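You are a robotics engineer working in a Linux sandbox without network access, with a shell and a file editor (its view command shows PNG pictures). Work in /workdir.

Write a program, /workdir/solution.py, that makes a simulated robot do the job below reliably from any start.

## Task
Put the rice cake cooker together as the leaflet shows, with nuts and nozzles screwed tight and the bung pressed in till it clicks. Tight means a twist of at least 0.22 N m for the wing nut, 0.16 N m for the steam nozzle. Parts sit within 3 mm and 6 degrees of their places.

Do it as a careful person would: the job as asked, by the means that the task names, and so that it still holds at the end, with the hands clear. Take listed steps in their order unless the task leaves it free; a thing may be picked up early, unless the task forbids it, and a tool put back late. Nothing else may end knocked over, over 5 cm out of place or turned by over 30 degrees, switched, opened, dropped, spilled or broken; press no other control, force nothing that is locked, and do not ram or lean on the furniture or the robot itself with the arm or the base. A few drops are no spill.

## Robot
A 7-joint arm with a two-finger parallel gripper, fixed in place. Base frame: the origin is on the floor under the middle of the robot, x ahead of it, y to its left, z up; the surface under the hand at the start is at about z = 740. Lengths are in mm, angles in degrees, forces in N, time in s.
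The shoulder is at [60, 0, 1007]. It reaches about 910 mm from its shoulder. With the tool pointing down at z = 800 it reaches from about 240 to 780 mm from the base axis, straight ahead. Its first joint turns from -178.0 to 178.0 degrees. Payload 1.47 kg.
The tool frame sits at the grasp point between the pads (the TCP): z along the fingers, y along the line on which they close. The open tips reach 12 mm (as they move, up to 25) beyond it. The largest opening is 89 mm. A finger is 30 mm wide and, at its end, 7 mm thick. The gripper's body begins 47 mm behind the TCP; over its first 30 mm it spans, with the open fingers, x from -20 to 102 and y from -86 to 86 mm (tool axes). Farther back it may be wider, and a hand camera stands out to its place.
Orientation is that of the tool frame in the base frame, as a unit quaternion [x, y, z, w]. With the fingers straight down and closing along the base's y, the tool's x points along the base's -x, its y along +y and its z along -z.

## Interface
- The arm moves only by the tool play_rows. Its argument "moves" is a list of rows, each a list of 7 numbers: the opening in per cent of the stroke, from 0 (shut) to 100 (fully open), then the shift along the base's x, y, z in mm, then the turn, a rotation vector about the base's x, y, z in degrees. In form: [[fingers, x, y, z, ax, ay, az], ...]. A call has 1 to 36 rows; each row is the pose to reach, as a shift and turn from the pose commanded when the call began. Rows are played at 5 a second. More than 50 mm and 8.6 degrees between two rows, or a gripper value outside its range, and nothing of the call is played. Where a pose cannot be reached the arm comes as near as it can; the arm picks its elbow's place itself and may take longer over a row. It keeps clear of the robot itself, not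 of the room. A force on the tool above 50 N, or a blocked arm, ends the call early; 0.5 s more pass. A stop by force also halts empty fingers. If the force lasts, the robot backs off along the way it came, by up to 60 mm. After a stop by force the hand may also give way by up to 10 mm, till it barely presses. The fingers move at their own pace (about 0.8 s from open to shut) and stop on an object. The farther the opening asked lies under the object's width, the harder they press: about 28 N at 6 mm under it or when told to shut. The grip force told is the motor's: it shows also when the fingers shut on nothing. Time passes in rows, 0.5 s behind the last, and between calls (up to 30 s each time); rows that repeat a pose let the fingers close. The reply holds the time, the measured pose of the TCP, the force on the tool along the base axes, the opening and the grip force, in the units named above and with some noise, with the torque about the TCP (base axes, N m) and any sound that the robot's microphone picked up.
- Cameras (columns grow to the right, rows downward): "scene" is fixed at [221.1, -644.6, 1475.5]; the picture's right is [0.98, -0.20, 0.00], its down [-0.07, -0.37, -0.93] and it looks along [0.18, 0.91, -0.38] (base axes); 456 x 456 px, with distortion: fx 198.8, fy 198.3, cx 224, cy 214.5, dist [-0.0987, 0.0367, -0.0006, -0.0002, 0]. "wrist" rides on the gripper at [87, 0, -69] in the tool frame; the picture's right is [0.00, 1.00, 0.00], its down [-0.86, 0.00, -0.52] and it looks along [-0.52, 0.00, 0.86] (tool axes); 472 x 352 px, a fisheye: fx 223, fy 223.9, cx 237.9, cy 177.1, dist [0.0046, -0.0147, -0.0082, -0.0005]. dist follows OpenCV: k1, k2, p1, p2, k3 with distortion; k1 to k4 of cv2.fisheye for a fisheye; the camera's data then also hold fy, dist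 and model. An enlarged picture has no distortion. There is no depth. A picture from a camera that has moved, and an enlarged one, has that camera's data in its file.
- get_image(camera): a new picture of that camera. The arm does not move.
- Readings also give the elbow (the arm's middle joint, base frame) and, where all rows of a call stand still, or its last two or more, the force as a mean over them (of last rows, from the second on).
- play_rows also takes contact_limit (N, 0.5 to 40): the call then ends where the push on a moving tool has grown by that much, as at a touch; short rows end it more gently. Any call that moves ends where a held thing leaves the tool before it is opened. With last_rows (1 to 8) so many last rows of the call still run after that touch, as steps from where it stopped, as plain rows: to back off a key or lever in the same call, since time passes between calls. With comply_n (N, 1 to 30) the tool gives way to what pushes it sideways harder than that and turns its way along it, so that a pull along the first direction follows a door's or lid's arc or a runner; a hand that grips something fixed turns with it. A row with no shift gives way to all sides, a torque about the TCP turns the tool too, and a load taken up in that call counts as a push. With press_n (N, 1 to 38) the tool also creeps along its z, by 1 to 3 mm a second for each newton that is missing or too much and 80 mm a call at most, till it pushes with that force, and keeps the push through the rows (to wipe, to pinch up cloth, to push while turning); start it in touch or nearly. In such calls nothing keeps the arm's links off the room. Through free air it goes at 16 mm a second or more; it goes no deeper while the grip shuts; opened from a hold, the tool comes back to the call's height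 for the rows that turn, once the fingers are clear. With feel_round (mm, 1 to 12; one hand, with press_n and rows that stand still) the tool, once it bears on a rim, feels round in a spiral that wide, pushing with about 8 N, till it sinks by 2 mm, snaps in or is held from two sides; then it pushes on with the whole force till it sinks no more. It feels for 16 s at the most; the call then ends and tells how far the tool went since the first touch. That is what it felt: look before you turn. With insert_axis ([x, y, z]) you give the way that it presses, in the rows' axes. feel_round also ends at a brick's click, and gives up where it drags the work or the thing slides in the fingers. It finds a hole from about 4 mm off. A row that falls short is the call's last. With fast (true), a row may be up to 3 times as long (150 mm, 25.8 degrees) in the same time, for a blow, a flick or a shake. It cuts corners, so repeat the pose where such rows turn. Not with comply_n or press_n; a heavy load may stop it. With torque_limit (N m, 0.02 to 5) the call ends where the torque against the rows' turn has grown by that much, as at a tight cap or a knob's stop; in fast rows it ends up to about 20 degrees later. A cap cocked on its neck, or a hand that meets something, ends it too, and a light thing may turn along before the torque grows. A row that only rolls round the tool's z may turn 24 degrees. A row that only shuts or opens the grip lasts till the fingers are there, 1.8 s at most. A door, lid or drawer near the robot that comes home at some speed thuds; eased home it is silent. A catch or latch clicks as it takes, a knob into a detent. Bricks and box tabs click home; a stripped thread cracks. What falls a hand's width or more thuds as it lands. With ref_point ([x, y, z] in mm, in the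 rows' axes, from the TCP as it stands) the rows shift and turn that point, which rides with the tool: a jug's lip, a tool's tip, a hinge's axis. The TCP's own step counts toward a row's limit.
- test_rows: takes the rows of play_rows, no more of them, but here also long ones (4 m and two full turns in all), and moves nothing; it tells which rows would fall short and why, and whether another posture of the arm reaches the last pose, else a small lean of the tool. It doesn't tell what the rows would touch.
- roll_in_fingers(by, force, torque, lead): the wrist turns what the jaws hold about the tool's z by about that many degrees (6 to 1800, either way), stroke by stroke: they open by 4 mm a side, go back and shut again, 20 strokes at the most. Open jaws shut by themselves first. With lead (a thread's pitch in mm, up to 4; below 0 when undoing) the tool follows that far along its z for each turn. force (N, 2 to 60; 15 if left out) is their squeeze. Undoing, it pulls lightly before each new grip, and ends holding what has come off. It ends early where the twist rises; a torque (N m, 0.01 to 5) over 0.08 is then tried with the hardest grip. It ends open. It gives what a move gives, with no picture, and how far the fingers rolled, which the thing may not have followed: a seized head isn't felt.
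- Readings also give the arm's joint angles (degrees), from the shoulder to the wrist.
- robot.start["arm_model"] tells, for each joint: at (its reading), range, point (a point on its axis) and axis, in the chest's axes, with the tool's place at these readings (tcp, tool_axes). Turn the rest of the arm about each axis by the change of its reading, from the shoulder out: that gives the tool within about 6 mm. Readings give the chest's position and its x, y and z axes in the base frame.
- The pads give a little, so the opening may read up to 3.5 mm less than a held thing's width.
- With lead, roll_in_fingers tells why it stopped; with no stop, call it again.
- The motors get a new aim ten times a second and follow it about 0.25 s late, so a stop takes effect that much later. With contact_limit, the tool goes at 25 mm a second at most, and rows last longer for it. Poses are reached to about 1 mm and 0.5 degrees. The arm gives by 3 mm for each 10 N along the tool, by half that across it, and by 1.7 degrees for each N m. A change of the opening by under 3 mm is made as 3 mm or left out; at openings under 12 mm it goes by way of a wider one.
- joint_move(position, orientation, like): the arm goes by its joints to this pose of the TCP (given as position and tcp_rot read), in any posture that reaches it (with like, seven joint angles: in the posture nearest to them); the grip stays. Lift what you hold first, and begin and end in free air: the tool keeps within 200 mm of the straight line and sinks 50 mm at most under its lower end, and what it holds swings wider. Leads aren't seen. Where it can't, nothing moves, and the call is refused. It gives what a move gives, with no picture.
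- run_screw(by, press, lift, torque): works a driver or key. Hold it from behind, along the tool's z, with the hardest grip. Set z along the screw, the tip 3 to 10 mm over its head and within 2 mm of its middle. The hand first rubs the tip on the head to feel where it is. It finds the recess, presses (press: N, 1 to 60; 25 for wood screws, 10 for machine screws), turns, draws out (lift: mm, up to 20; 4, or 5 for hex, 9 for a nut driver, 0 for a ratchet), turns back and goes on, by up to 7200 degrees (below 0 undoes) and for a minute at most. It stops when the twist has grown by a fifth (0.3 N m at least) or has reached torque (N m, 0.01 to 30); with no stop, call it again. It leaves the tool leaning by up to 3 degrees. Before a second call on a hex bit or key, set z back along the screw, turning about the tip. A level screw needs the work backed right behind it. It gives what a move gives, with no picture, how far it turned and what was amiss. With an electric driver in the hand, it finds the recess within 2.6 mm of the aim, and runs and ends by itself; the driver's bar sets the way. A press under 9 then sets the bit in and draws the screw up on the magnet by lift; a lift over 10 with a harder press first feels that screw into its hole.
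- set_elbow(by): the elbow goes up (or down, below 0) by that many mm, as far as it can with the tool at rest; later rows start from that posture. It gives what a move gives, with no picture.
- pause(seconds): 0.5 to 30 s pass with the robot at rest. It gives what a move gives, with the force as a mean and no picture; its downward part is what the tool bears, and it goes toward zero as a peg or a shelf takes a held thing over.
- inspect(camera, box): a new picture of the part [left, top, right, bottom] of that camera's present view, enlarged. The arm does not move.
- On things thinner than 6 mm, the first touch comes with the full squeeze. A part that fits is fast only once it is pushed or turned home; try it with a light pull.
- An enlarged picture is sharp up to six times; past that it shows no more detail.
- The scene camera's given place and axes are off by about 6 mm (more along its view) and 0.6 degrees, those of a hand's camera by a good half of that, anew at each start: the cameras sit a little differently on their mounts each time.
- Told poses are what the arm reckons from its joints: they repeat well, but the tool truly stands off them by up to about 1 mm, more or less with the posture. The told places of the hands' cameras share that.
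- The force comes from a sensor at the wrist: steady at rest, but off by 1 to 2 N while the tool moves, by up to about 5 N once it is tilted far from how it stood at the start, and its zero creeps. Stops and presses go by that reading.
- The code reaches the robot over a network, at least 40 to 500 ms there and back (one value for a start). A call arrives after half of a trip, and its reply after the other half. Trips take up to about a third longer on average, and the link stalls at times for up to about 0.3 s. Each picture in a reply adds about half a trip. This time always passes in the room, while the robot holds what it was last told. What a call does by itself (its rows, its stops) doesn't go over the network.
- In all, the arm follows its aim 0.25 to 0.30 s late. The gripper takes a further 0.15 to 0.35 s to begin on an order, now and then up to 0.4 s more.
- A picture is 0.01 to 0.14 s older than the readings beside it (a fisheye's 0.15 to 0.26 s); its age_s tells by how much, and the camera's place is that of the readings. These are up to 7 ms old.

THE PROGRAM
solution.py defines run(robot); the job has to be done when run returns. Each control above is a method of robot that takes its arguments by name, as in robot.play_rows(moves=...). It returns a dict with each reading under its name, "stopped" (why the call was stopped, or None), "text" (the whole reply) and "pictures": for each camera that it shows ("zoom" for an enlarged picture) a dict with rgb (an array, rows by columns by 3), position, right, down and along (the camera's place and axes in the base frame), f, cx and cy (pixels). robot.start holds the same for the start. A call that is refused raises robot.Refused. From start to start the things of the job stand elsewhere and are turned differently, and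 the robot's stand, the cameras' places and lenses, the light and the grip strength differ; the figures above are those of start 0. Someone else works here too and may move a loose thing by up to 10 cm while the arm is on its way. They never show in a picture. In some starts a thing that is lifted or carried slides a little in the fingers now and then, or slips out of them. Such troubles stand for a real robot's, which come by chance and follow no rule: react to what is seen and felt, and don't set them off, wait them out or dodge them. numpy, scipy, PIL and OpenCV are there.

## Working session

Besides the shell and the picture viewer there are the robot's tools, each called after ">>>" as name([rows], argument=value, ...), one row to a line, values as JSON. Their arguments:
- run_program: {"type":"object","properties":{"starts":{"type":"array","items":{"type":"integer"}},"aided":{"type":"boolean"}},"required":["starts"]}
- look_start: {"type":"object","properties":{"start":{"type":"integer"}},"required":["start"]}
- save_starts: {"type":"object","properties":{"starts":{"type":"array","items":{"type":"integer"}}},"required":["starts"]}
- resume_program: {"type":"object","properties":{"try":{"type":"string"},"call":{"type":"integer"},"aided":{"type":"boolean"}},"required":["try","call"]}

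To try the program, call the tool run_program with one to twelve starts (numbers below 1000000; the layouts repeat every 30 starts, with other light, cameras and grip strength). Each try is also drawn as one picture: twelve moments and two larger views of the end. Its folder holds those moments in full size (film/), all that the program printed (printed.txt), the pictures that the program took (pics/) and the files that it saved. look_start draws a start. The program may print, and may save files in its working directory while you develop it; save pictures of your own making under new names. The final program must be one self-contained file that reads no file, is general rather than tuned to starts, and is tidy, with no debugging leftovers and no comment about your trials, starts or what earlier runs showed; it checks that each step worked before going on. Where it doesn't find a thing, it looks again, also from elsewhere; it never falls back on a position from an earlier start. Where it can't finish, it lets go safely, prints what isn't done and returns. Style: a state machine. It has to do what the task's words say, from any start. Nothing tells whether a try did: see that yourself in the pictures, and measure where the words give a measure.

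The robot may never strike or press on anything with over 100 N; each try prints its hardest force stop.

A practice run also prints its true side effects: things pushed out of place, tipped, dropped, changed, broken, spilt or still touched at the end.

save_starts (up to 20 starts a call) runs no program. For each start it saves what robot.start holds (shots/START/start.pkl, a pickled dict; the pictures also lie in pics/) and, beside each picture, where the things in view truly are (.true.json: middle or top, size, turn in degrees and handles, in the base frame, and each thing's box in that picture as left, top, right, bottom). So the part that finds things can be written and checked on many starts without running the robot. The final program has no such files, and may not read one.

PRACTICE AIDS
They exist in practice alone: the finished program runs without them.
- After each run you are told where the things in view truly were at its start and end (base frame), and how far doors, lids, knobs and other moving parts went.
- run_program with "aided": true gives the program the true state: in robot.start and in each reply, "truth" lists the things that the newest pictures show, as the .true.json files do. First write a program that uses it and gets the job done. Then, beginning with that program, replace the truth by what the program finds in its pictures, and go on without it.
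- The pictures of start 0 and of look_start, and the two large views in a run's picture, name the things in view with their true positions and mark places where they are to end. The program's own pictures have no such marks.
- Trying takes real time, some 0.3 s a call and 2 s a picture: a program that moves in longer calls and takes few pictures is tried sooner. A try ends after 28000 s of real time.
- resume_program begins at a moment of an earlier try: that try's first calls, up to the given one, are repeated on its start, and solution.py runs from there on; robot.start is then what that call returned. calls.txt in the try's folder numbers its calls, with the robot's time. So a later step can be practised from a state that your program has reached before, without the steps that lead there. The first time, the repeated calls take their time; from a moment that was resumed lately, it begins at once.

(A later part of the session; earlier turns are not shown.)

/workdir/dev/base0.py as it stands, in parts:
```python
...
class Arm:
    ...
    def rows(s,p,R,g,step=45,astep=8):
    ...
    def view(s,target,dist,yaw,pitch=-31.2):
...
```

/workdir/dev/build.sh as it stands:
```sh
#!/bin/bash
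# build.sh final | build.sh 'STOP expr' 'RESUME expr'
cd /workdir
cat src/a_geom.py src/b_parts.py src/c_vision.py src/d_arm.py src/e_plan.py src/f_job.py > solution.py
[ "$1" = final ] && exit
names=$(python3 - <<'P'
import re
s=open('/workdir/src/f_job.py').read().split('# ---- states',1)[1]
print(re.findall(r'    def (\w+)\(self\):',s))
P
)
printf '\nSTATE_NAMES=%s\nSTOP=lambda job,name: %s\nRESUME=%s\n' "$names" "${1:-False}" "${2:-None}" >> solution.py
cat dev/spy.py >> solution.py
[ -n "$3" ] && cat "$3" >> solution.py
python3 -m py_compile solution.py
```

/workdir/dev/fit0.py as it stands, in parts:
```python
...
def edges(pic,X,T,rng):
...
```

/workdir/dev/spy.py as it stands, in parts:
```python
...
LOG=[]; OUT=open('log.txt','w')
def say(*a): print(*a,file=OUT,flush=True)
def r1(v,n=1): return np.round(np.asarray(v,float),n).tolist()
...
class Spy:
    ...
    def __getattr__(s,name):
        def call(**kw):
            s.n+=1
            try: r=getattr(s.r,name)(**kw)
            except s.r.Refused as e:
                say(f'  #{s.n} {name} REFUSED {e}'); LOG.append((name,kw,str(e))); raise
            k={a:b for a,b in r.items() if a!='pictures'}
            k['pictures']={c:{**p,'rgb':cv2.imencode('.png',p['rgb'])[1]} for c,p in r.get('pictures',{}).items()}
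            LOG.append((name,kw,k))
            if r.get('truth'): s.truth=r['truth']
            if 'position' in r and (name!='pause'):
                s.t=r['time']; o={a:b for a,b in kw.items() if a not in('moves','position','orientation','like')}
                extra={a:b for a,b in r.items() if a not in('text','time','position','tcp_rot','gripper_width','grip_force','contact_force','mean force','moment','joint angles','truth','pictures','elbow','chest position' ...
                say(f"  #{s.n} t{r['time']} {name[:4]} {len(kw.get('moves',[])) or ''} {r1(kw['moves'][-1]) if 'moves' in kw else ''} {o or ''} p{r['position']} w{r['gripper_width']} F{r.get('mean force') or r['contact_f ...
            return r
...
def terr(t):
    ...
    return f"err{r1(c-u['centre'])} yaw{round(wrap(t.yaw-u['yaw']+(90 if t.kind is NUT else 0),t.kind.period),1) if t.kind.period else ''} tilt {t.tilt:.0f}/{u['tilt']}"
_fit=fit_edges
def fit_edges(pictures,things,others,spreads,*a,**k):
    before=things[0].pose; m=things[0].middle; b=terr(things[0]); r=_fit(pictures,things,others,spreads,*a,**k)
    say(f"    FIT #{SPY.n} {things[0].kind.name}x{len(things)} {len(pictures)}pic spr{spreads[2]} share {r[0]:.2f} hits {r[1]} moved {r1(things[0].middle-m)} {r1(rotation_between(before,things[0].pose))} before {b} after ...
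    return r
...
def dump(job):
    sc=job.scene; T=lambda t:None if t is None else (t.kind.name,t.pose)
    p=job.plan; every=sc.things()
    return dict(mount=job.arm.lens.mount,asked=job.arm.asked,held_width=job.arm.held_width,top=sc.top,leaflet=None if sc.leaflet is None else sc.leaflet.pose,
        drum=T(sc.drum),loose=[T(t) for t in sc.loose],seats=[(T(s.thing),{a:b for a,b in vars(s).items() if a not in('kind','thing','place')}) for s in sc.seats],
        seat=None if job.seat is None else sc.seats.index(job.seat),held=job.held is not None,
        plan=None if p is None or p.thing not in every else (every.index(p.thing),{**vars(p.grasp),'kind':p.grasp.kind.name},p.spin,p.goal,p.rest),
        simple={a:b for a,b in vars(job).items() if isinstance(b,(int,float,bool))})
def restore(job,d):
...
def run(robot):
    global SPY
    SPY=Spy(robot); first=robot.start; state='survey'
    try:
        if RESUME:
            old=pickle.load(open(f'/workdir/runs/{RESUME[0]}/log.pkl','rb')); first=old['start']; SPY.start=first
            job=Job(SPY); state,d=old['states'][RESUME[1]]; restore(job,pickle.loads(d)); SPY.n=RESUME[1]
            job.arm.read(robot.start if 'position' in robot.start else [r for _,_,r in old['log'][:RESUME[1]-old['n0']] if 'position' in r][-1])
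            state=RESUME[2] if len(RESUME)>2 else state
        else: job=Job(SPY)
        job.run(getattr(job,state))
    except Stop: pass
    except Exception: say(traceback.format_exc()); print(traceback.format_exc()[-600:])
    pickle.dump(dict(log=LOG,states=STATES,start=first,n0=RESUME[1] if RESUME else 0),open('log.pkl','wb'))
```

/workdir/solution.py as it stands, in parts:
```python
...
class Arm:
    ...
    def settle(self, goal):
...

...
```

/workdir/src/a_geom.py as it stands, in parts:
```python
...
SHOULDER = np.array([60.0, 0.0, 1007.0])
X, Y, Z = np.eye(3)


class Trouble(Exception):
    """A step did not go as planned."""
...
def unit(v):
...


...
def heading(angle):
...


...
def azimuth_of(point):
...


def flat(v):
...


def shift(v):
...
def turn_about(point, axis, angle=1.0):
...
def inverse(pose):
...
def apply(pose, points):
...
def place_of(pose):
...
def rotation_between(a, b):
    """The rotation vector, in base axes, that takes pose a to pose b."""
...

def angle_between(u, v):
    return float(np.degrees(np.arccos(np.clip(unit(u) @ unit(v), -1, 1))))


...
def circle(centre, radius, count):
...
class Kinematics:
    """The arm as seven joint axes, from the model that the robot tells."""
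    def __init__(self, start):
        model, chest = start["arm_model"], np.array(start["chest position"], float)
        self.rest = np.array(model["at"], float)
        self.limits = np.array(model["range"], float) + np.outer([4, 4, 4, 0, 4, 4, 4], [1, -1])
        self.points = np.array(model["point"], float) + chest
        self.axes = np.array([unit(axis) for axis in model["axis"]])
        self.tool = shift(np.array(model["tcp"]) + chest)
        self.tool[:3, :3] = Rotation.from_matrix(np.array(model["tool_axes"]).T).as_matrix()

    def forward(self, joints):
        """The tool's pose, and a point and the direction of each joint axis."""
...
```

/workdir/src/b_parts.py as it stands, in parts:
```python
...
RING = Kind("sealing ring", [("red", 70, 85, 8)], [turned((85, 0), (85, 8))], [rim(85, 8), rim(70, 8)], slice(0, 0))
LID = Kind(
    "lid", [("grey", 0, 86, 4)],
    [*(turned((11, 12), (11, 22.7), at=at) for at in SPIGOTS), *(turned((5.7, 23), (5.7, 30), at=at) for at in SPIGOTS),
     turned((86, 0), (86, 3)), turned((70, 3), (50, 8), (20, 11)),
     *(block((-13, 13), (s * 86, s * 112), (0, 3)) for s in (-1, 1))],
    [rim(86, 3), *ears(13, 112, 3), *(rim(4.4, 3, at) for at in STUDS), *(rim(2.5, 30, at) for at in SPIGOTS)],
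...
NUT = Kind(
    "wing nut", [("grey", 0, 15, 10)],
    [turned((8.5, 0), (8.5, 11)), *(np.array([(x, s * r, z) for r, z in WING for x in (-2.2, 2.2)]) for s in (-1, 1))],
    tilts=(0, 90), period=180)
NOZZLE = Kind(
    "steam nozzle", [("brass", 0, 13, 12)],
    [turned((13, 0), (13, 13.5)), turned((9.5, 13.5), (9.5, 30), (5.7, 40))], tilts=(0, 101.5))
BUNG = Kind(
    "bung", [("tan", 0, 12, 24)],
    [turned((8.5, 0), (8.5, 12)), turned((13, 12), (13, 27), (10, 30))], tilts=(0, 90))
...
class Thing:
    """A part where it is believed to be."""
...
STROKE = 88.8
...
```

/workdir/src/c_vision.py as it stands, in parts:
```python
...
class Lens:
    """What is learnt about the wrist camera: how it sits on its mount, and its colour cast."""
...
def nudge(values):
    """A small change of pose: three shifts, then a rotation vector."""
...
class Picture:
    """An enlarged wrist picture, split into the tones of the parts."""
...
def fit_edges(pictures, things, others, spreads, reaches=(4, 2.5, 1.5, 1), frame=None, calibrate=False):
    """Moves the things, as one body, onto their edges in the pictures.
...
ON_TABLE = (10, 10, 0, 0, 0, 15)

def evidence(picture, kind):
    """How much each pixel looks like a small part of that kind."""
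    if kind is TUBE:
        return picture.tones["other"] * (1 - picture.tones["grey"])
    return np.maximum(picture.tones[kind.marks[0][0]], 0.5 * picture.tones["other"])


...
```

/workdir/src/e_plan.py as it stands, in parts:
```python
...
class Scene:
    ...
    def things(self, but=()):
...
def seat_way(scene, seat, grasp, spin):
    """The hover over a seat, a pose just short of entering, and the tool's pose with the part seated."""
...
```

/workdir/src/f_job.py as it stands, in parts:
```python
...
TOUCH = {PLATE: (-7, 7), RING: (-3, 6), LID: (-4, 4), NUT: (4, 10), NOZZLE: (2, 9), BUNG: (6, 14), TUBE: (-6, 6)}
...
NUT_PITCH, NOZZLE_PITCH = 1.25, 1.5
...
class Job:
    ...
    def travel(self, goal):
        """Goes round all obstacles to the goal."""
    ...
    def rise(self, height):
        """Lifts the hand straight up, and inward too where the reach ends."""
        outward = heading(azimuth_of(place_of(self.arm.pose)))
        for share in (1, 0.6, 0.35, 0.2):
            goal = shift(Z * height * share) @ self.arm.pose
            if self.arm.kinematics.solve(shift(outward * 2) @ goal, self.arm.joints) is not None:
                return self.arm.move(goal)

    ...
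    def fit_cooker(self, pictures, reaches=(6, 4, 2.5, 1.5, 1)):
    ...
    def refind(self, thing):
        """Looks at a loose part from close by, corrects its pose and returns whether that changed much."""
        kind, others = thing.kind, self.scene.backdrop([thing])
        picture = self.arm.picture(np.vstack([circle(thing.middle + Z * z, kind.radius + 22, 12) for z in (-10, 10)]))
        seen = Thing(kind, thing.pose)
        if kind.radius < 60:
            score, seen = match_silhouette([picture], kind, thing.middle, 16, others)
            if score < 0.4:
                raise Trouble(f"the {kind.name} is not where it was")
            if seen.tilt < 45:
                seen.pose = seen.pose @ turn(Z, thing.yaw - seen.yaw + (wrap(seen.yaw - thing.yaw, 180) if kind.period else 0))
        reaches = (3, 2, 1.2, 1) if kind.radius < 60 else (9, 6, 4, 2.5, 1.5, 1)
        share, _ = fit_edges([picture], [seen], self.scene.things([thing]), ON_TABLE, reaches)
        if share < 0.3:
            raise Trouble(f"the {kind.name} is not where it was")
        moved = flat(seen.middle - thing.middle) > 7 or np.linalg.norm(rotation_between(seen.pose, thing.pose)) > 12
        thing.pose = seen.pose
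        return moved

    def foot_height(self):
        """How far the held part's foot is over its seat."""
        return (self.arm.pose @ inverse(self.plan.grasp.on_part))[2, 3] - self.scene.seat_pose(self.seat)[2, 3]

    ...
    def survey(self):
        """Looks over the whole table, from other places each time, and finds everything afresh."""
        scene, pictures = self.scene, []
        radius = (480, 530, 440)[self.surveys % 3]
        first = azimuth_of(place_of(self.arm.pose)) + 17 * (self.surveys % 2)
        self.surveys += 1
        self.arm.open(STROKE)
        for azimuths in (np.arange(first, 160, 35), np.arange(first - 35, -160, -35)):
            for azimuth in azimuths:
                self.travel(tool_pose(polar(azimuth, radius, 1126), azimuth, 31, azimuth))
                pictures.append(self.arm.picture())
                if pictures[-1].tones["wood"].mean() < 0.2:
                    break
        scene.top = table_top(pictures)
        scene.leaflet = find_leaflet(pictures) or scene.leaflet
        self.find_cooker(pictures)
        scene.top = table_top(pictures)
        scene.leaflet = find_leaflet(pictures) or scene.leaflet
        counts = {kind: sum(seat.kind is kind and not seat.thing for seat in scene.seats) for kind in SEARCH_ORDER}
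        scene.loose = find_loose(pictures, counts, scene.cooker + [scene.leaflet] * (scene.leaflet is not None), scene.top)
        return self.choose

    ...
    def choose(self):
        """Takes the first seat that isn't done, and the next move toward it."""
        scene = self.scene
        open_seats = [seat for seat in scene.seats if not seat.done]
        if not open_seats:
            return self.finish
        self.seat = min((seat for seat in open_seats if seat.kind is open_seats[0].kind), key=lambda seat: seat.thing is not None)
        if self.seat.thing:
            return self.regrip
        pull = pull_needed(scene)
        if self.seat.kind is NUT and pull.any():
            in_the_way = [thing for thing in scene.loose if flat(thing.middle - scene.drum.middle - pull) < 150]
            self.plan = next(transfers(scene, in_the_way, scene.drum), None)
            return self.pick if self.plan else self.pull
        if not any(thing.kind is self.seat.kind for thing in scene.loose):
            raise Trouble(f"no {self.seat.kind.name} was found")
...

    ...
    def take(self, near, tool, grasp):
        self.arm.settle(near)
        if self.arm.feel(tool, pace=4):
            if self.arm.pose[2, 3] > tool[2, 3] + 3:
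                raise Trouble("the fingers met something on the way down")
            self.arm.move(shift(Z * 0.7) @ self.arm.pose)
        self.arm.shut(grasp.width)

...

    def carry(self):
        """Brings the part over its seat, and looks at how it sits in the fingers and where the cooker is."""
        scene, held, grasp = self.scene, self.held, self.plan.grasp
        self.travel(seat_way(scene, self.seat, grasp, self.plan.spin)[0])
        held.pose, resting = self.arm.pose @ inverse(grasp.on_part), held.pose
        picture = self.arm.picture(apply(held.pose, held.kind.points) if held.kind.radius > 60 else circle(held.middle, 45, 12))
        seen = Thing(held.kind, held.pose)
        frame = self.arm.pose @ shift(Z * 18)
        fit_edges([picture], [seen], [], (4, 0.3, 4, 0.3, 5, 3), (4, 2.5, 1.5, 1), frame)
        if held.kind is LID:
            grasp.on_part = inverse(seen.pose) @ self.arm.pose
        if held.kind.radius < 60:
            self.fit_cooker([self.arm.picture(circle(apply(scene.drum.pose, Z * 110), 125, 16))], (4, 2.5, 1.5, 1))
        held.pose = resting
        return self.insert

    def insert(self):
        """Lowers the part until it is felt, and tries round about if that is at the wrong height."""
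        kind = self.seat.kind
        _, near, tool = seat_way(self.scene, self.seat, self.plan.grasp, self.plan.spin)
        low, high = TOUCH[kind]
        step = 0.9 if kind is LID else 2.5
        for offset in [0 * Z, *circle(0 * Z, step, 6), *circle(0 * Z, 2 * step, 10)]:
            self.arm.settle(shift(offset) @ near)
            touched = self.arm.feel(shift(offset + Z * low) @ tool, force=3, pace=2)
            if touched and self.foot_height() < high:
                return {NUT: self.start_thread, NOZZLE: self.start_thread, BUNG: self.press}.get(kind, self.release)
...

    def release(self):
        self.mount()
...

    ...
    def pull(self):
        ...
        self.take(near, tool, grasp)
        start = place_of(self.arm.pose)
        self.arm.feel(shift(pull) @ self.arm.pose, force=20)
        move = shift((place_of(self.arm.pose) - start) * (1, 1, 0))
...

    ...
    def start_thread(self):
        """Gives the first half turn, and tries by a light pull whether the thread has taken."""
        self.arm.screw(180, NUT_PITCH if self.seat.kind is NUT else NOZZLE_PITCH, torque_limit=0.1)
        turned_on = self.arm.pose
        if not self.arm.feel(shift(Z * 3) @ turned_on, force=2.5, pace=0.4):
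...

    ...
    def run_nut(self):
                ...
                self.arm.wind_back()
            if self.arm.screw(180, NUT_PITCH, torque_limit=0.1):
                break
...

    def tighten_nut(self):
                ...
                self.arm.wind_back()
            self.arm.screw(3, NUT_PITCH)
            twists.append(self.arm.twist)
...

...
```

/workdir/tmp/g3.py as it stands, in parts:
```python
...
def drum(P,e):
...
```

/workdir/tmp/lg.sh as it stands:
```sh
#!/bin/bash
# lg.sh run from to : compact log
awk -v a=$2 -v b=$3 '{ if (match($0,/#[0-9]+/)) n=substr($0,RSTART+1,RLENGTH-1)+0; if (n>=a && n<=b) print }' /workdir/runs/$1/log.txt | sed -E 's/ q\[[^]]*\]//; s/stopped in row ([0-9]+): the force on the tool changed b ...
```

```bash
cd /workdir
cat > src/d_arm.py <<'E'


# ---------------------------------------------------------------- the arm

class Arm:
    """The robot's controls in terms of poses. It raises Trouble when a move is stopped or a held part is lost.

    pose is the measured pose of the tool, aim the commanded one, from which the rows count.
    """

    def __init__(self, robot):
        self.robot, self.kinematics, self.lens = robot, Kinematics(robot.start), Lens(robot.start)
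        self.asked, self.held_width, self.aim = STROKE, None, np.eye(4)
        self.read(robot.start)

    def read(self, reply):
        self.reply, self.opening, self.joints = reply, reply["gripper_width"], np.array(reply["joint angles"], float)
        self.pose = shift(reply["position"])
        self.pose[:3, :3] = Rotation.from_quat(reply["tcp_rot"]).as_matrix()
        self.force = np.array(reply.get("mean force") or reply["contact_force"], float)
        self.twist = reply["moment"][2]
        if reply.get("stopped") or not alike(self.pose, self.aim, 2.5, 1.5):
            self.aim = self.pose
        if self.held_width and self.opening < max(self.held_width - 8, self.held_width / 2):
            self.held_width = None
            raise Trouble("the part slipped out of the fingers")
        return reply.get("stopped")

    def row(self, offset=(0, 0, 0), rotation=(0, 0, 0), opening=None):
        opening = self.asked if opening is None else opening
        return [float(value) for value in (min(100, 100 * opening / STROKE), *offset, *rotation)]

    def play(self, rows, **options):
        """Plays the rows and returns why they were stopped, if they were."""
        reply = self.robot.play_rows(moves=rows, **options)
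        self.aim = shift(rows[-1][1:4]) @ turn_about(place_of(self.aim), rows[-1][4:]) @ self.aim
        return self.read(reply)

    def row_at(self, pose):
        return self.row(place_of(pose) - place_of(self.aim), rotation_between(self.aim, pose))

    def rows_to(self, goal, pace):
        offset, rotation = place_of(goal) - place_of(self.aim), rotation_between(self.aim, goal)
        count = min(36, int(max(np.linalg.norm(offset) / pace, np.linalg.norm(rotation) / 7.5)) + 1)
        return [self.row(offset * share, rotation * share) for share in np.arange(1, count + 1) / count]

    def move(self, goal, pace=25):
        """Goes through free air in a straight line."""
        stopped = self.play(self.rows_to(goal, pace))
        if stopped or not alike(self.pose, goal, 8, 4):
            raise Trouble(f"the arm was stopped: {stopped or 'it fell short'}")

    def feel(self, goal, force=4, pace=3):
        """Shifts slowly toward the goal and returns whether something was touched on the way."""
        start, way = self.aim, unit(place_of(goal) - place_of(self.aim))
        touched = bool(self.play(self.rows_to(goal, pace), contact_limit=force))
        if touched:
            self.aim = shift(way * (way @ (place_of(self.pose) - place_of(start)))) @ start
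        return touched

    def swing(self, joints):
        """Goes to these joint angles, by rows along the same way if the robot will not do it by itself."""
        goal = self.kinematics.forward(joints)[0]
        try:
            reply = self.robot.joint_move(position=place_of(goal).tolist(), like=joints.tolist(),
                                          orientation=Rotation.from_matrix(goal[:3, :3]).as_quat().tolist())
        except self.robot.Refused:
            for step in joint_steps(self.joints, joints, 15)[1:]:
                self.move(self.kinematics.forward(step)[0])
            return
        self.aim = goal
        stopped = self.read(reply)
        if stopped:
            raise Trouble(f"the arm was stopped: {stopped}")

    def open(self, opening):
        self.asked, self.held_width = min(opening, STROKE), None
        self.play([self.row()])

    def shut(self, width):
        """Grips, and raises Trouble unless the fingers stopped at about that width."""
        self.asked = 0
        self.play([self.row()] * 2)
        if not max(width - 4, width / 2) < self.opening < width + 2.5:
            raise Trouble(f"the fingers closed to {self.opening:.0f} mm, not to {width:.0f} mm")
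        self.held_width = self.opening

    def screw(self, centre, angle, pitch, **options):
        """Turns clockwise round the upright line through centre, and sinks with the thread."""
        angles = np.linspace(0, angle, int(np.ceil(angle / 20)) + 1)[1:]
        point = place_of(self.aim)
        return self.play([self.row(apply(turn_about(centre, Z, -step), point) - point - Z * pitch * step / 360, -Z * step)
                          for step in angles], **options)

    def wind_back(self):
        """Lets go of the wings, turns back by half a turn and grips again."""
        width, self.held_width = self.held_width, None
        back = [self.row(rotation=Z * angle, opening=46) for angle in (*np.linspace(0, 180, 9), 180)]
        self.play(back + [self.row(rotation=Z * 180)])
        if not width / 2 < self.opening < width + 2.5:
            raise Trouble("the fingers missed the wings")
        self.held_width = width

    def picture(self, points=None):
        """An enlarged picture of these points, or of the whole view, taken at rest."""
        self.read(self.robot.pause(seconds=0.5))
        box = self.lens.box(self.pose, points)
        return Picture(self.robot.inspect(camera="wrist", box=box)["pictures"]["zoom"], self.lens, self.opening)


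def joint_steps(start, end, step=6):
    return np.linspace(start, end, int(np.abs(end - start).max() / step) + 2)
E
python3 - <<'E'
s=open('src/a_geom.py').read()
s=s.replace('''def angle_between(u, v):''','''def alike(a, b, distance, angle):
    return np.linalg.norm(a[:3, 3] - b[:3, 3]) < distance and np.linalg.norm(rotation_between(a, b)) < angle


def angle_between(u, v):''')
s=s.replace('''np.outer([4, 4, 4, 0, 4, 4, 4], [1, -1])
''','''np.outer([4, 4, 4, 0, 4, 4, 4], [1, -1])
        self.limits[0] = -WIDEST_AZIMUTH - 3, WIDEST_AZIMUTH + 3
''')
s=s.replace('''X, Y, Z = np.eye(3)
''','''WIDEST_AZIMUTH = 105  # Farther round, the arm meets the robot's mast.
X, Y, Z = np.eye(3)
''')
open('src/a_geom.py','w').write(s)

s=open('src/c_vision.py').read()
s=s.replace('''def evidence(picture, kind):''','''def fit_held(picture, thing):
    """The held thing, fitted anew from several ways that it may have slid in the fingers, and its share of edges."""
    kind, grip = thing.kind, picture.tool @ shift(Z * 18)
    spreads = (4, 0.3, 4, 3 if kind is RING else 0.3, 6, 8 if kind in (LID, RING) else 0)
    slides = [(0, 0, 0, 0, 0, 0), (0, 0, 4, 0, 0, 0), (0, 0, 2, 0, 6, 0), (0, 0, 2, 0, -6, 0)]
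    slides += [(0, 0, 0, 0, 0, yaw) for yaw in (-10, -5, 5, 10) if kind is LID]
    fits = []
    for slide in slides:
        seen = Thing(kind, grip @ nudge(slide) @ inverse(grip) @ thing.pose)
        share, _ = fit_edges([picture], [seen], [], spreads, (4, 2.5, 1.5, 1) if kind.radius > 60 else (2.5, 1.5, 1), grip)
        fits.append((share + 0.05 * (not fits), seen))
    return max(fits, key=lambda fit: fit[0])


def evidence(picture, kind):''')
open('src/c_vision.py','w').write(s)

s=open('src/f_job.py').read()
s=s.replace('''        outward = heading(azimuth_of(place_of(self.arm.pose)))
        for share in (1, 0.6, 0.35, 0.2):
            goal = shift(Z * height * share) @ self.arm.pose
''','''        outward = heading(azimuth_of(place_of(self.arm.aim)))
        for share in (1, 0.6, 0.35, 0.2):
            goal = shift(Z * height * share) @ self.arm.aim
''').replace("Lifts the hand straight up, and inward too where the reach ends.","Lifts the hand straight up, as far as the reach allows.")
s=s.replace('''        first = azimuth_of(place_of(self.arm.pose)) + 17 * (self.surveys % 2)
''','''        azimuths = np.linspace(-WIDEST_AZIMUTH, WIDEST_AZIMUTH, 7 + self.surveys % 2)
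        first = np.argmin(np.abs(azimuths - azimuth_of(place_of(self.arm.pose))))
''').replace('''        for azimuths in (np.arange(first, 160, 35), np.arange(first - 35, -160, -35)):
            for azimuth in azimuths:
''','''        for sweep in (azimuths[first:], azimuths[:first][::-1]):
            for azimuth in sweep:
''')
s=s.replace('''        share, _ = fit_edges([picture], [seen], self.scene.things([thing]), ON_TABLE, reaches)
        if share < 0.3:
''','''        spreads = ON_TABLE if kind.period or seen.tilt > 45 else (*ON_TABLE[:5], 0)
        share, _ = fit_edges([picture], [seen], self.scene.things([thing]), spreads, reaches)
        if share < 0.2:
''')
s=s.replace('''        moved = flat(seen.middle - thing.middle) > 7 or np.linalg.norm(rotation_between(seen.pose, thing.pose)) > 12
''','''        moved = not alike(seen.pose @ shift(kind.middle), thing.pose @ shift(kind.middle), 7, 12)
''')
s=s.replace('''        self.arm.settle(near)
        if self.arm.feel(tool, pace=4):''','''        self.arm.move(near)
        if self.arm.feel(tool, pace=4):''').replace("self.arm.move(shift(Z * 0.7) @ self.arm.pose)","self.arm.move(shift(Z * 0.7) @ self.arm.aim)")
a=s.index("    def carry(self):");b=s.index("    def release(self):")
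s=s[:a]+'''    def carry(self):
        """Brings the part over its seat, and looks where the cooker is if the part leaves it in view."""
        scene = self.scene
        self.travel(seat_way(scene, self.seat, self.plan.grasp, self.plan.spin)[0])
        if self.held.kind.radius < 60:
            picture = self.arm.picture(circle(apply(scene.drum.pose, Z * 110), 125, 16))
            if not self.fit_cooker([picture], (4, 2.5, 1.5, 1)):
                raise Trouble("the cooker is not where it was")
        return self.insert

    def insert(self):
        """Lowers the part until it is felt, and tries round about if that is at the wrong height."""
        kind = self.seat.kind
        low, high = TOUCH[kind]
        step = 1 if kind is LID else 2.5
        for offset in [0 * Z, 0 * Z, *circle(0 * Z, step, 5), *circle(0 * Z, 2 * step, 7)]:
            self.look_in_hand()
            _, near, tool = seat_way(self.scene, self.seat, self.plan.grasp, self.plan.spin)
            self.arm.move(shift(offset) @ near)
            touched = self.arm.feel(shift(offset + Z * low) @ tool, force=3, pace=2)
            if touched and self.foot_height() < high:
                return {NUT: self.start_thread, NOZZLE: self.start_thread, BUNG: self.press}.get(kind, self.release)
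            self.arm.move(shift(offset + Z * 3) @ near)
        raise Trouble(f"the {kind.name} does not go onto its seat")

'''+s[b:]
s=s.replace('''    def foot_height(self):''','''    def look_in_hand(self):
        """Corrects the grasp for what the part has slid in the fingers."""
        kind, grasp = self.held.kind, self.plan.grasp
        held = Thing(kind, self.arm.pose @ inverse(grasp.on_part))
        picture = self.arm.picture(apply(held.pose, kind.points) if kind.radius > 50 else circle(held.middle, 45, 12))
        held.pose = picture.tool @ inverse(grasp.on_part)
        share, seen = fit_held(picture, held)
        if kind.radius > 60 and share > 0.4:
            grasp.on_part = inverse(seen.pose) @ picture.tool

    def held_place(self):
        return place_of(self.arm.aim @ inverse(self.plan.grasp.on_part))

    def foot_height(self):''')
s=s.replace("        start = place_of(self.arm.pose)\n        self.arm.feel(shift(pull) @ self.arm.pose, force=20)","        start = place_of(self.arm.pose)\n        self.arm.feel(shift(pull) @ self.arm.aim, force=20)")
s=s.replace("self.arm.screw(180, NUT_PITCH if","self.arm.screw(self.held_place(), 180, NUT_PITCH if").replace("turned_on = self.arm.pose","turned_on = self.arm.aim")
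s=s.replace("self.arm.screw(180, NUT_PITCH, torque","self.arm.screw(place_of(self.arm.aim), 180, NUT_PITCH, torque").replace("self.arm.screw(3, NUT_PITCH)","self.arm.screw(place_of(self.arm.aim), 3, NUT_PITCH)")
s=s.replace("flat(thing.middle - scene.drum.middle - pull) < 150","flat(thing.middle - scene.drum.middle - pull) < 165")
open('src/f_job.py','w').write(s)

s=open('dev/spy.py').read()
s=s.replace("say(f'  #{s.n} {name} REFUSED {e}'); LOG.append((name,kw,str(e))); raise","say(f'  #{s.n} {name} REFUSED {e} {kw if name==\"joint_move\" else \"\"}'); s.n-=1; raise")
s=s.replace("""extra={a:b for a,b in r.items() if a not in(""","""extra={a:b for a,b in r.items() if not a.startswith('stopped') and a not in(""").replace("{r['stopped'] or ''} {extra","{(r['stopped'] or '').split(';')[0]} {extra")
s=s.replace('''    before=things[0].pose; m=''','''    if QUIET: return _fit(pictures,things,others,spreads,*a,**k)
    before=things[0].pose; m=''').replace("_fit=fit_edges\n",'''_fit=fit_edges; QUIET=[]; _fh=fit_held
def fit_held(picture,thing):
    QUIET.append(1); r=_fh(picture,thing); QUIET.pop(); g=picture.tool@shift(Z*18); m=inverse(g)@r[1].pose@inverse(thing.pose)@g
    say(f"    HELD #{SPY.n} {thing.kind.name} share {r[0]:.2f} slid {r1(m[:3,3])} {r1(rotation_between(np.eye(4),m))} before {terr(thing)} after {terr(r[1])}")
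    return r
''')
s=s.replace("job.arm.read(robot.start if","job.arm.aim=d0['aim']; job.arm.read(robot.start if").replace("restore(job,pickle.loads(d))","d0=pickle.loads(d); restore(job,d0)").replace("return dict(mount=","return dict(aim=job.arm.aim,mount=")
open('dev/spy.py','w').write(s)
E
dev/build.sh "job.troubles>=3"
```

```text
(no output)
```

>>> run_program(starts=[0,1,3,5,12,18], aided=true)

```text
start 0: the program ran to its end; ended at 574 s after 310 calls; force stops 0; side effects: bumbong nut0 is still touched; picture: runs/033_start0/film.png
truly, at the start (base frame, mm): cooker drum middle [530.0, 440.0, 800.0], turned -41.0 degrees; splash plate middle [775.0, 261.0, 786.0], turned 54.0 degrees; sealing ring middle [655.0, 77.0, 744.0], turned 140.0 degrees; cooker lid middle [397.0, 722.0, 755.0], turned -58.0 degrees; bamboo tube middle [135.0, 515.0, 795.0], turned -98.0 degrees; bamboo tube middle [260.0, 526.0, 795.0], turned -170.0 degrees; bamboo tube middle [98.0, 600.0, 795.0], turned -29.0 degrees; wing nut middle [292.0, 427.0, 748.0], turned -16.0 degrees; wing nut middle [570.0, 175.0, 748.0], turned 125.0 degrees; steam nozzle middle [453.0, 283.0, 751.0], turned -125.0 degrees; steam nozzle middle [390.0, 335.0, 751.0], turned 158.0 degrees; steam nozzle middle [339.0, 382.0, 751.0], turned -58.0 degrees; filler bung middle [605.0, 265.0, 755.0], turned 169.0 degrees
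truly, at the end (base frame, mm): cooker drum middle [502.0, 410.0, 800.0], turned -41.0 degrees; sealing ring middle [505.0, 407.0, 844.0], turned 173.0 degrees; cooker lid middle [503.0, 408.0, 863.0], turned -41.0 degrees; bamboo tube middle [135.0, 515.0, 795.0], turned -98.0 degrees; bamboo tube middle [260.0, 526.0, 795.0], turned -170.0 degrees; bamboo tube middle [98.0, 600.0, 795.0], turned -29.0 degrees; wing nut middle [256.0, 461.0, 748.0], turned -2.0 degrees; steam nozzle middle [702.0, 163.0, 760.0], turned -167.0 degrees; steam nozzle middle [417.0, 233.0, 760.0], turned -158.0 degrees; steam nozzle middle [339.0, 616.0, 760.0], turned -90.0 degrees
Trouble in pick: the fingers met something on the way down
Trouble in pick: the wing nut is not where it was
Trouble in pick: the fingers closed to 24 mm, not to 40 mm

start 1: the program ran to its end; ended at 412 s after 266 calls; force stops 0; side effects: bumbong nut0 is still touched; picture: runs/033_start1/film.png
truly, at the start (base frame, mm): cooker drum middle [507.0, 46.0, 800.0], turned -95.0 degrees; splash plate middle [595.0, -190.0, 786.0], turned -93.0 degrees; sealing ring middle [400.0, -257.0, 744.0], turned 17.0 degrees; cooker lid middle [589.0, 364.0, 755.0], turned -95.0 degrees; bamboo tube middle [319.0, 434.0, 795.0], turned 19.0 degrees; bamboo tube middle [410.0, 418.0, 795.0], turned -5.0 degrees; bamboo tube middle [329.0, 354.0, 795.0], turned 97.0 degrees; wing nut middle [421.0, 234.0, 748.0], turned -140.0 degrees; wing nut middle [337.0, 48.0, 748.0], turned -11.0 degrees; steam nozzle middle [349.0, 139.0, 751.0], turned 160.0 degrees; steam nozzle middle [291.0, 122.0, 751.0], turned 116.0 degrees; steam nozzle middle [317.0, -66.0, 751.0], turned 40.0 degrees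; filler bung middle [541.0, -343.0, 755.0], turned -85.0 degrees
truly, at the end (base frame, mm): cooker drum middle [507.0, 46.0, 800.0], turned -95.0 degrees; sealing ring middle [507.0, 43.0, 844.0], turned 60.0 degrees; cooker lid middle [506.0, 43.0, 863.0], turned -95.0 degrees; bamboo tube middle [319.0, 434.0, 795.0], turned 19.0 degrees; bamboo tube middle [410.0, 418.0, 795.0], turned -5.0 degrees; bamboo tube middle [329.0, 354.0, 795.0], turned 97.0 degrees; wing nut middle [493.0, 279.0, 748.0], turned 27.0 degrees; wing nut middle [392.0, -192.0, 748.0], turned -70.0 degrees; steam nozzle middle [349.0, 139.0, 751.0], turned 160.0 degrees; steam nozzle middle [291.0, 122.0, 751.0], turned 116.0 degrees; steam nozzle middle [317.0, -66.0, 751.0], turned 40.0 degrees; filler bung middle [541.0, -343.0, 755.0], turned -85.0 degrees
Trouble in pick: the fingers closed to 18 mm, not to 40 mm
Trouble in pick: the fingers closed to 23 mm, not to 40 mm
Trouble in pick: the fingers closed to 18 mm, not to 40 mm

start 3: the program ran to its end; ended at 1085 s after 740 calls; force stops 0; side effects: none; picture: runs/033_start3/film.png
truly, at the start (base frame, mm): cooker drum middle [461.0, 392.0, 800.0], turned -47.0 degrees; splash plate middle [671.0, 296.0, 786.0], turned -49.0 degrees; sealing ring middle [566.0, 148.0, 744.0], turned -45.0 degrees; cooker lid middle [324.0, 653.0, 755.0], turned -108.0 degrees; bamboo tube middle [109.0, 523.0, 795.0], turned -153.0 degrees; bamboo tube middle [175.0, 394.0, 795.0], turned -147.0 degrees; bamboo tube middle [229.0, 498.0, 795.0], turned 1.0 degrees; wing nut middle [263.0, 422.0, 748.0], turned 32.0 degrees; wing nut middle [399.0, 203.0, 751.0], turned -10.0 degrees; steam nozzle middle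 [340.0, 259.0, 751.0], turned 159.0 degrees; steam nozzle middle [301.0, 330.0, 751.0], turned -117.0 degrees; steam nozzle middle [483.0, 67.0, 751.0], turned 21.0 degrees; filler bung middle [702.0, 94.0, 755.0], turned -54.0 degrees
truly, at the end (base frame, mm): cooker drum middle [458.0, 391.0, 800.0], turned -48.0 degrees; sealing ring middle [460.0, 388.0, 844.0], turned -13.0 degrees; cooker lid middle [460.0, 389.0, 863.0], turned -48.0 degrees; bamboo tube middle [109.0, 523.0, 795.0], turned -153.0 degrees; bamboo tube middle [175.0, 394.0, 795.0], turned -147.0 degrees; bamboo tube middle [229.0, 498.0, 795.0], turned 1.0 degrees; wing nut middle [386.0, 322.0, 863.0], turned 20.0 degrees; steam nozzle middle [340.0, 259.0, 751.0], turned 159.0 degrees; steam nozzle middle [301.0, 330.0, 751.0], turned -117.0 degrees; steam nozzle middle [565.0, 119.0, 751.0], turned 29.0 degrees; filler bung middle [702.0, 94.0, 755.0], turned -54.0 degrees
Trouble in pick: the steam nozzle looks different from each side
Trouble in pick: the steam nozzle looks different from each side
Trouble in transfer: the part slipped out of the fingers

start 5: the program ran to its end; ended at 572 s after 361 calls; force stops 0; side effects: none; picture: runs/033_start5/film.png
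truly, at the start (base frame, mm): cooker drum middle [332.0, 412.0, 800.0], turned -45.0 degrees; splash plate middle [567.0, 323.0, 786.0], turned -38.0 degrees; sealing ring middle [444.0, 162.0, 744.0], turned -34.0 degrees; cooker lid middle [227.0, 692.0, 755.0], turned -28.0 degrees; bamboo tube middle [411.0, 566.0, 795.0], turned -137.0 degrees; bamboo tube middle [134.0, 372.0, 795.0], turned 56.0 degrees; bamboo tube middle [88.0, 536.0, 795.0], turned 168.0 degrees; wing nut middle [25.0, 580.0, 748.0], turned -65.0 degrees; wing nut middle [286.0, 219.0, 748.0], turned -13.0 degrees; steam nozzle middle [113.0, 475.0, 751.0], turned -172.0 degrees; steam nozzle middle [204.0, 320.0, 751.0], turned -81.0 degrees; steam nozzle middle [151.0, 516.0, 751.0], turned -167.0 degrees; filler bung middle [677.0, 181.0, 755.0], turned -92.0 degrees
truly, at the end (base frame, mm): cooker drum middle [330.0, 408.0, 800.0], turned -45.0 degrees; sealing ring middle [332.0, 404.0, 844.0], turned 0.0 degrees; cooker lid middle [332.0, 406.0, 863.0], turned -45.0 degrees; bamboo tube middle [411.0, 566.0, 795.0], turned -137.0 degrees; bamboo tube middle [134.0, 372.0, 795.0], turned 56.0 degrees; bamboo tube middle [88.0, 536.0, 795.0], turned 168.0 degrees; wing nut middle [60.0, 682.0, 751.0], turned 90.0 degrees; wing nut middle [261.0, 335.0, 864.0], turned -31.0 degrees; steam nozzle middle [113.0, 475.0, 751.0], turned -172.0 degrees; steam nozzle middle [204.0, 320.0, 751.0], turned -81.0 degrees; steam nozzle middle [151.0, 516.0, 751.0], turned -167.0 degrees; filler bung middle [677.0, 181.0, 755.0], turned -92.0 degrees
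Trouble in insert: the wing nut does not go onto its seat
Trouble in choose: no wing nut was found
Trouble in choose: no wing nut was found

start 12: the program ran to its end; ended at 603 s after 369 calls; force stops 0; side effects: bumbong nut0 is still touched; picture: runs/033_start12/film.png
truly, at the start (base frame, mm): cooker drum middle [500.0, -73.0, 800.0], turned -88.0 degrees; splash plate middle [603.0, -317.0, 786.0], turned 4.0 degrees; sealing ring middle [393.0, -395.0, 744.0], turned -27.0 degrees; cooker lid middle [518.0, 180.0, 755.0], turned 91.0 degrees; bamboo tube middle [344.0, 203.0, 795.0], turned -28.0 degrees; bamboo tube middle [563.0, 369.0, 795.0], turned 17.0 degrees; bamboo tube middle [405.0, 317.0, 795.0], turned 50.0 degrees; wing nut middle [333.0, 261.0, 748.0], turned -30.0 degrees; wing nut middle [310.0, -193.0, 748.0], turned 96.0 degrees; steam nozzle middle [324.0, 54.0, 751.0], turned 79.0 degrees; steam nozzle middle [358.0, 113.0, 751.0], turned -153.0 degrees; steam nozzle middle [334.0, -57.0, 751.0], turned 18.0 degrees; filler bung middle [671.0, -118.0, 755.0], turned 37.0 degrees
truly, at the end (base frame, mm): cooker drum middle [500.0, -73.0, 800.0], turned -88.0 degrees; sealing ring middle [500.0, -76.0, 844.0], turned 14.0 degrees; cooker lid middle [499.0, -76.0, 863.0], turned -89.0 degrees; bamboo tube middle [344.0, 203.0, 795.0], turned -28.0 degrees; bamboo tube middle [563.0, 369.0, 795.0], turned 17.0 degrees; bamboo tube middle [405.0, 317.0, 795.0], turned 50.0 degrees; wing nut middle [536.0, 234.0, 760.0], turned 75.0 degrees; wing nut middle [400.0, -78.0, 864.0], turned -103.0 degrees; steam nozzle middle [324.0, 54.0, 751.0], turned 79.0 degrees; steam nozzle middle [358.0, 113.0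, 751.0], turned -153.0 degrees; steam nozzle middle [334.0, -57.0, 751.0], turned 18.0 degrees; filler bung middle [671.0, -118.0, 755.0], turned 37.0 degrees
Trouble in pick: the fingers closed to 23 mm, not to 40 mm
Trouble in pick: the fingers closed to 23 mm, not to 40 mm
Trouble in pick: the fingers closed to 16 mm, not to 40 mm

start 18: the program ran to its end; ended at 474 s after 288 calls; force stops 0; side effects: bumbong nut0 is still touched; picture: runs/033_start18/film.png
truly, at the start (base frame, mm): cooker drum middle [435.0, 59.0, 800.0], turned -99.0 degrees; splash plate middle [571.0, -217.0, 786.0], turned 152.0 degrees; sealing ring middle [355.0, -195.0, 744.0], turned -90.0 degrees; cooker lid middle [567.0, 372.0, 755.0], turned 62.0 degrees; bamboo tube middle [359.0, 353.0, 795.0], turned 68.0 degrees; bamboo tube middle [375.0, 473.0, 795.0], turned 157.0 degrees; bamboo tube middle [266.0, 443.0, 795.0], turned -176.0 degrees; wing nut middle [265.0, 100.0, 748.0], turned 86.0 degrees; wing nut middle [270.0, 10.0, 748.0], turned 19.0 degrees; steam nozzle middle [373.0, 256.0, 751.0], turned 1.0 degrees; steam nozzle middle [270.0, 272.0, 751.0], turned -124.0 degrees; steam nozzle middle [403.0, -321.0, 751.0], turned 70.0 degrees; filler bung middle [604.0, -347.0, 755.0], turned 155.0 degrees
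truly, at the end (base frame, mm): cooker drum middle [436.0, 59.0, 800.0], turned -99.0 degrees; sealing ring middle [435.0, 57.0, 844.0], turned -48.0 degrees; cooker lid middle [436.0, 56.0, 863.0], turned 81.0 degrees; bamboo tube middle [359.0, 353.0, 795.0], turned 68.0 degrees; bamboo tube middle [375.0, 473.0, 795.0], turned 157.0 degrees; wing nut middle [277.0, 107.0, 748.0], turned 85.0 degrees; wing nut middle [337.0, 72.0, 864.0], turned 104.0 degrees; steam nozzle middle [373.0, 256.0, 751.0], turned 1.0 degrees; steam nozzle middle [403.0, -321.0, 751.0], turned 70.0 degrees; filler bung middle [604.0, -347.0, 755.0], turned 155.0 degrees
Trouble in pick: the fingers closed to 15 mm, not to 22 mm
Trouble in choose: no wing nut was found
Trouble in pick: the fingers closed to 11 mm, not to 22 mm
```

```bash
cd /workdir; ls; ls runs | tail -20; wc -l src/* dev/*
```

```text
__pycache__
data
dev
pics
runs
shots
solution.py
src
start0
tmp
030_start19
031_start18
032_start0
032_start1
032_start10
032_start11
032_start2
032_start3
032_start4
032_start5
032_start6
032_start7
032_start8
032_start9
033_start0
033_start1
033_start12
033_start18
033_start3
033_start5
   150 src/a_geom.py
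   174 src/b_parts.py
   456 src/c_vision.py
   112 src/d_arm.py
   330 src/e_plan.py
   409 src/f_job.py
   125 dev/base0.py
    15 dev/build.sh
    39 dev/c1.py
    15 dev/c2.py
    12 dev/e1.py
    11 dev/e10.py
    16 dev/e11.py
    17 dev/e12.py
    11 dev/e13.py
    14 dev/e14.py
    11 dev/e15.py
    14 dev/e16.py
    20 dev/e17.py
    15 dev/e18.py
    20 dev/e19.py
    22 dev/e2.py
    29 dev/e20.py
    30 dev/e21.py
    10 dev/e22.py
    23 dev/e3.py
    11 dev/e4.py
    20 dev/e5.py
    13 dev/e6.py
    12 dev/e7.py
     7 dev/e8.py
    18 dev/e9.py
    73 dev/fit0.py
    99 dev/spy.py
  2353 total
```

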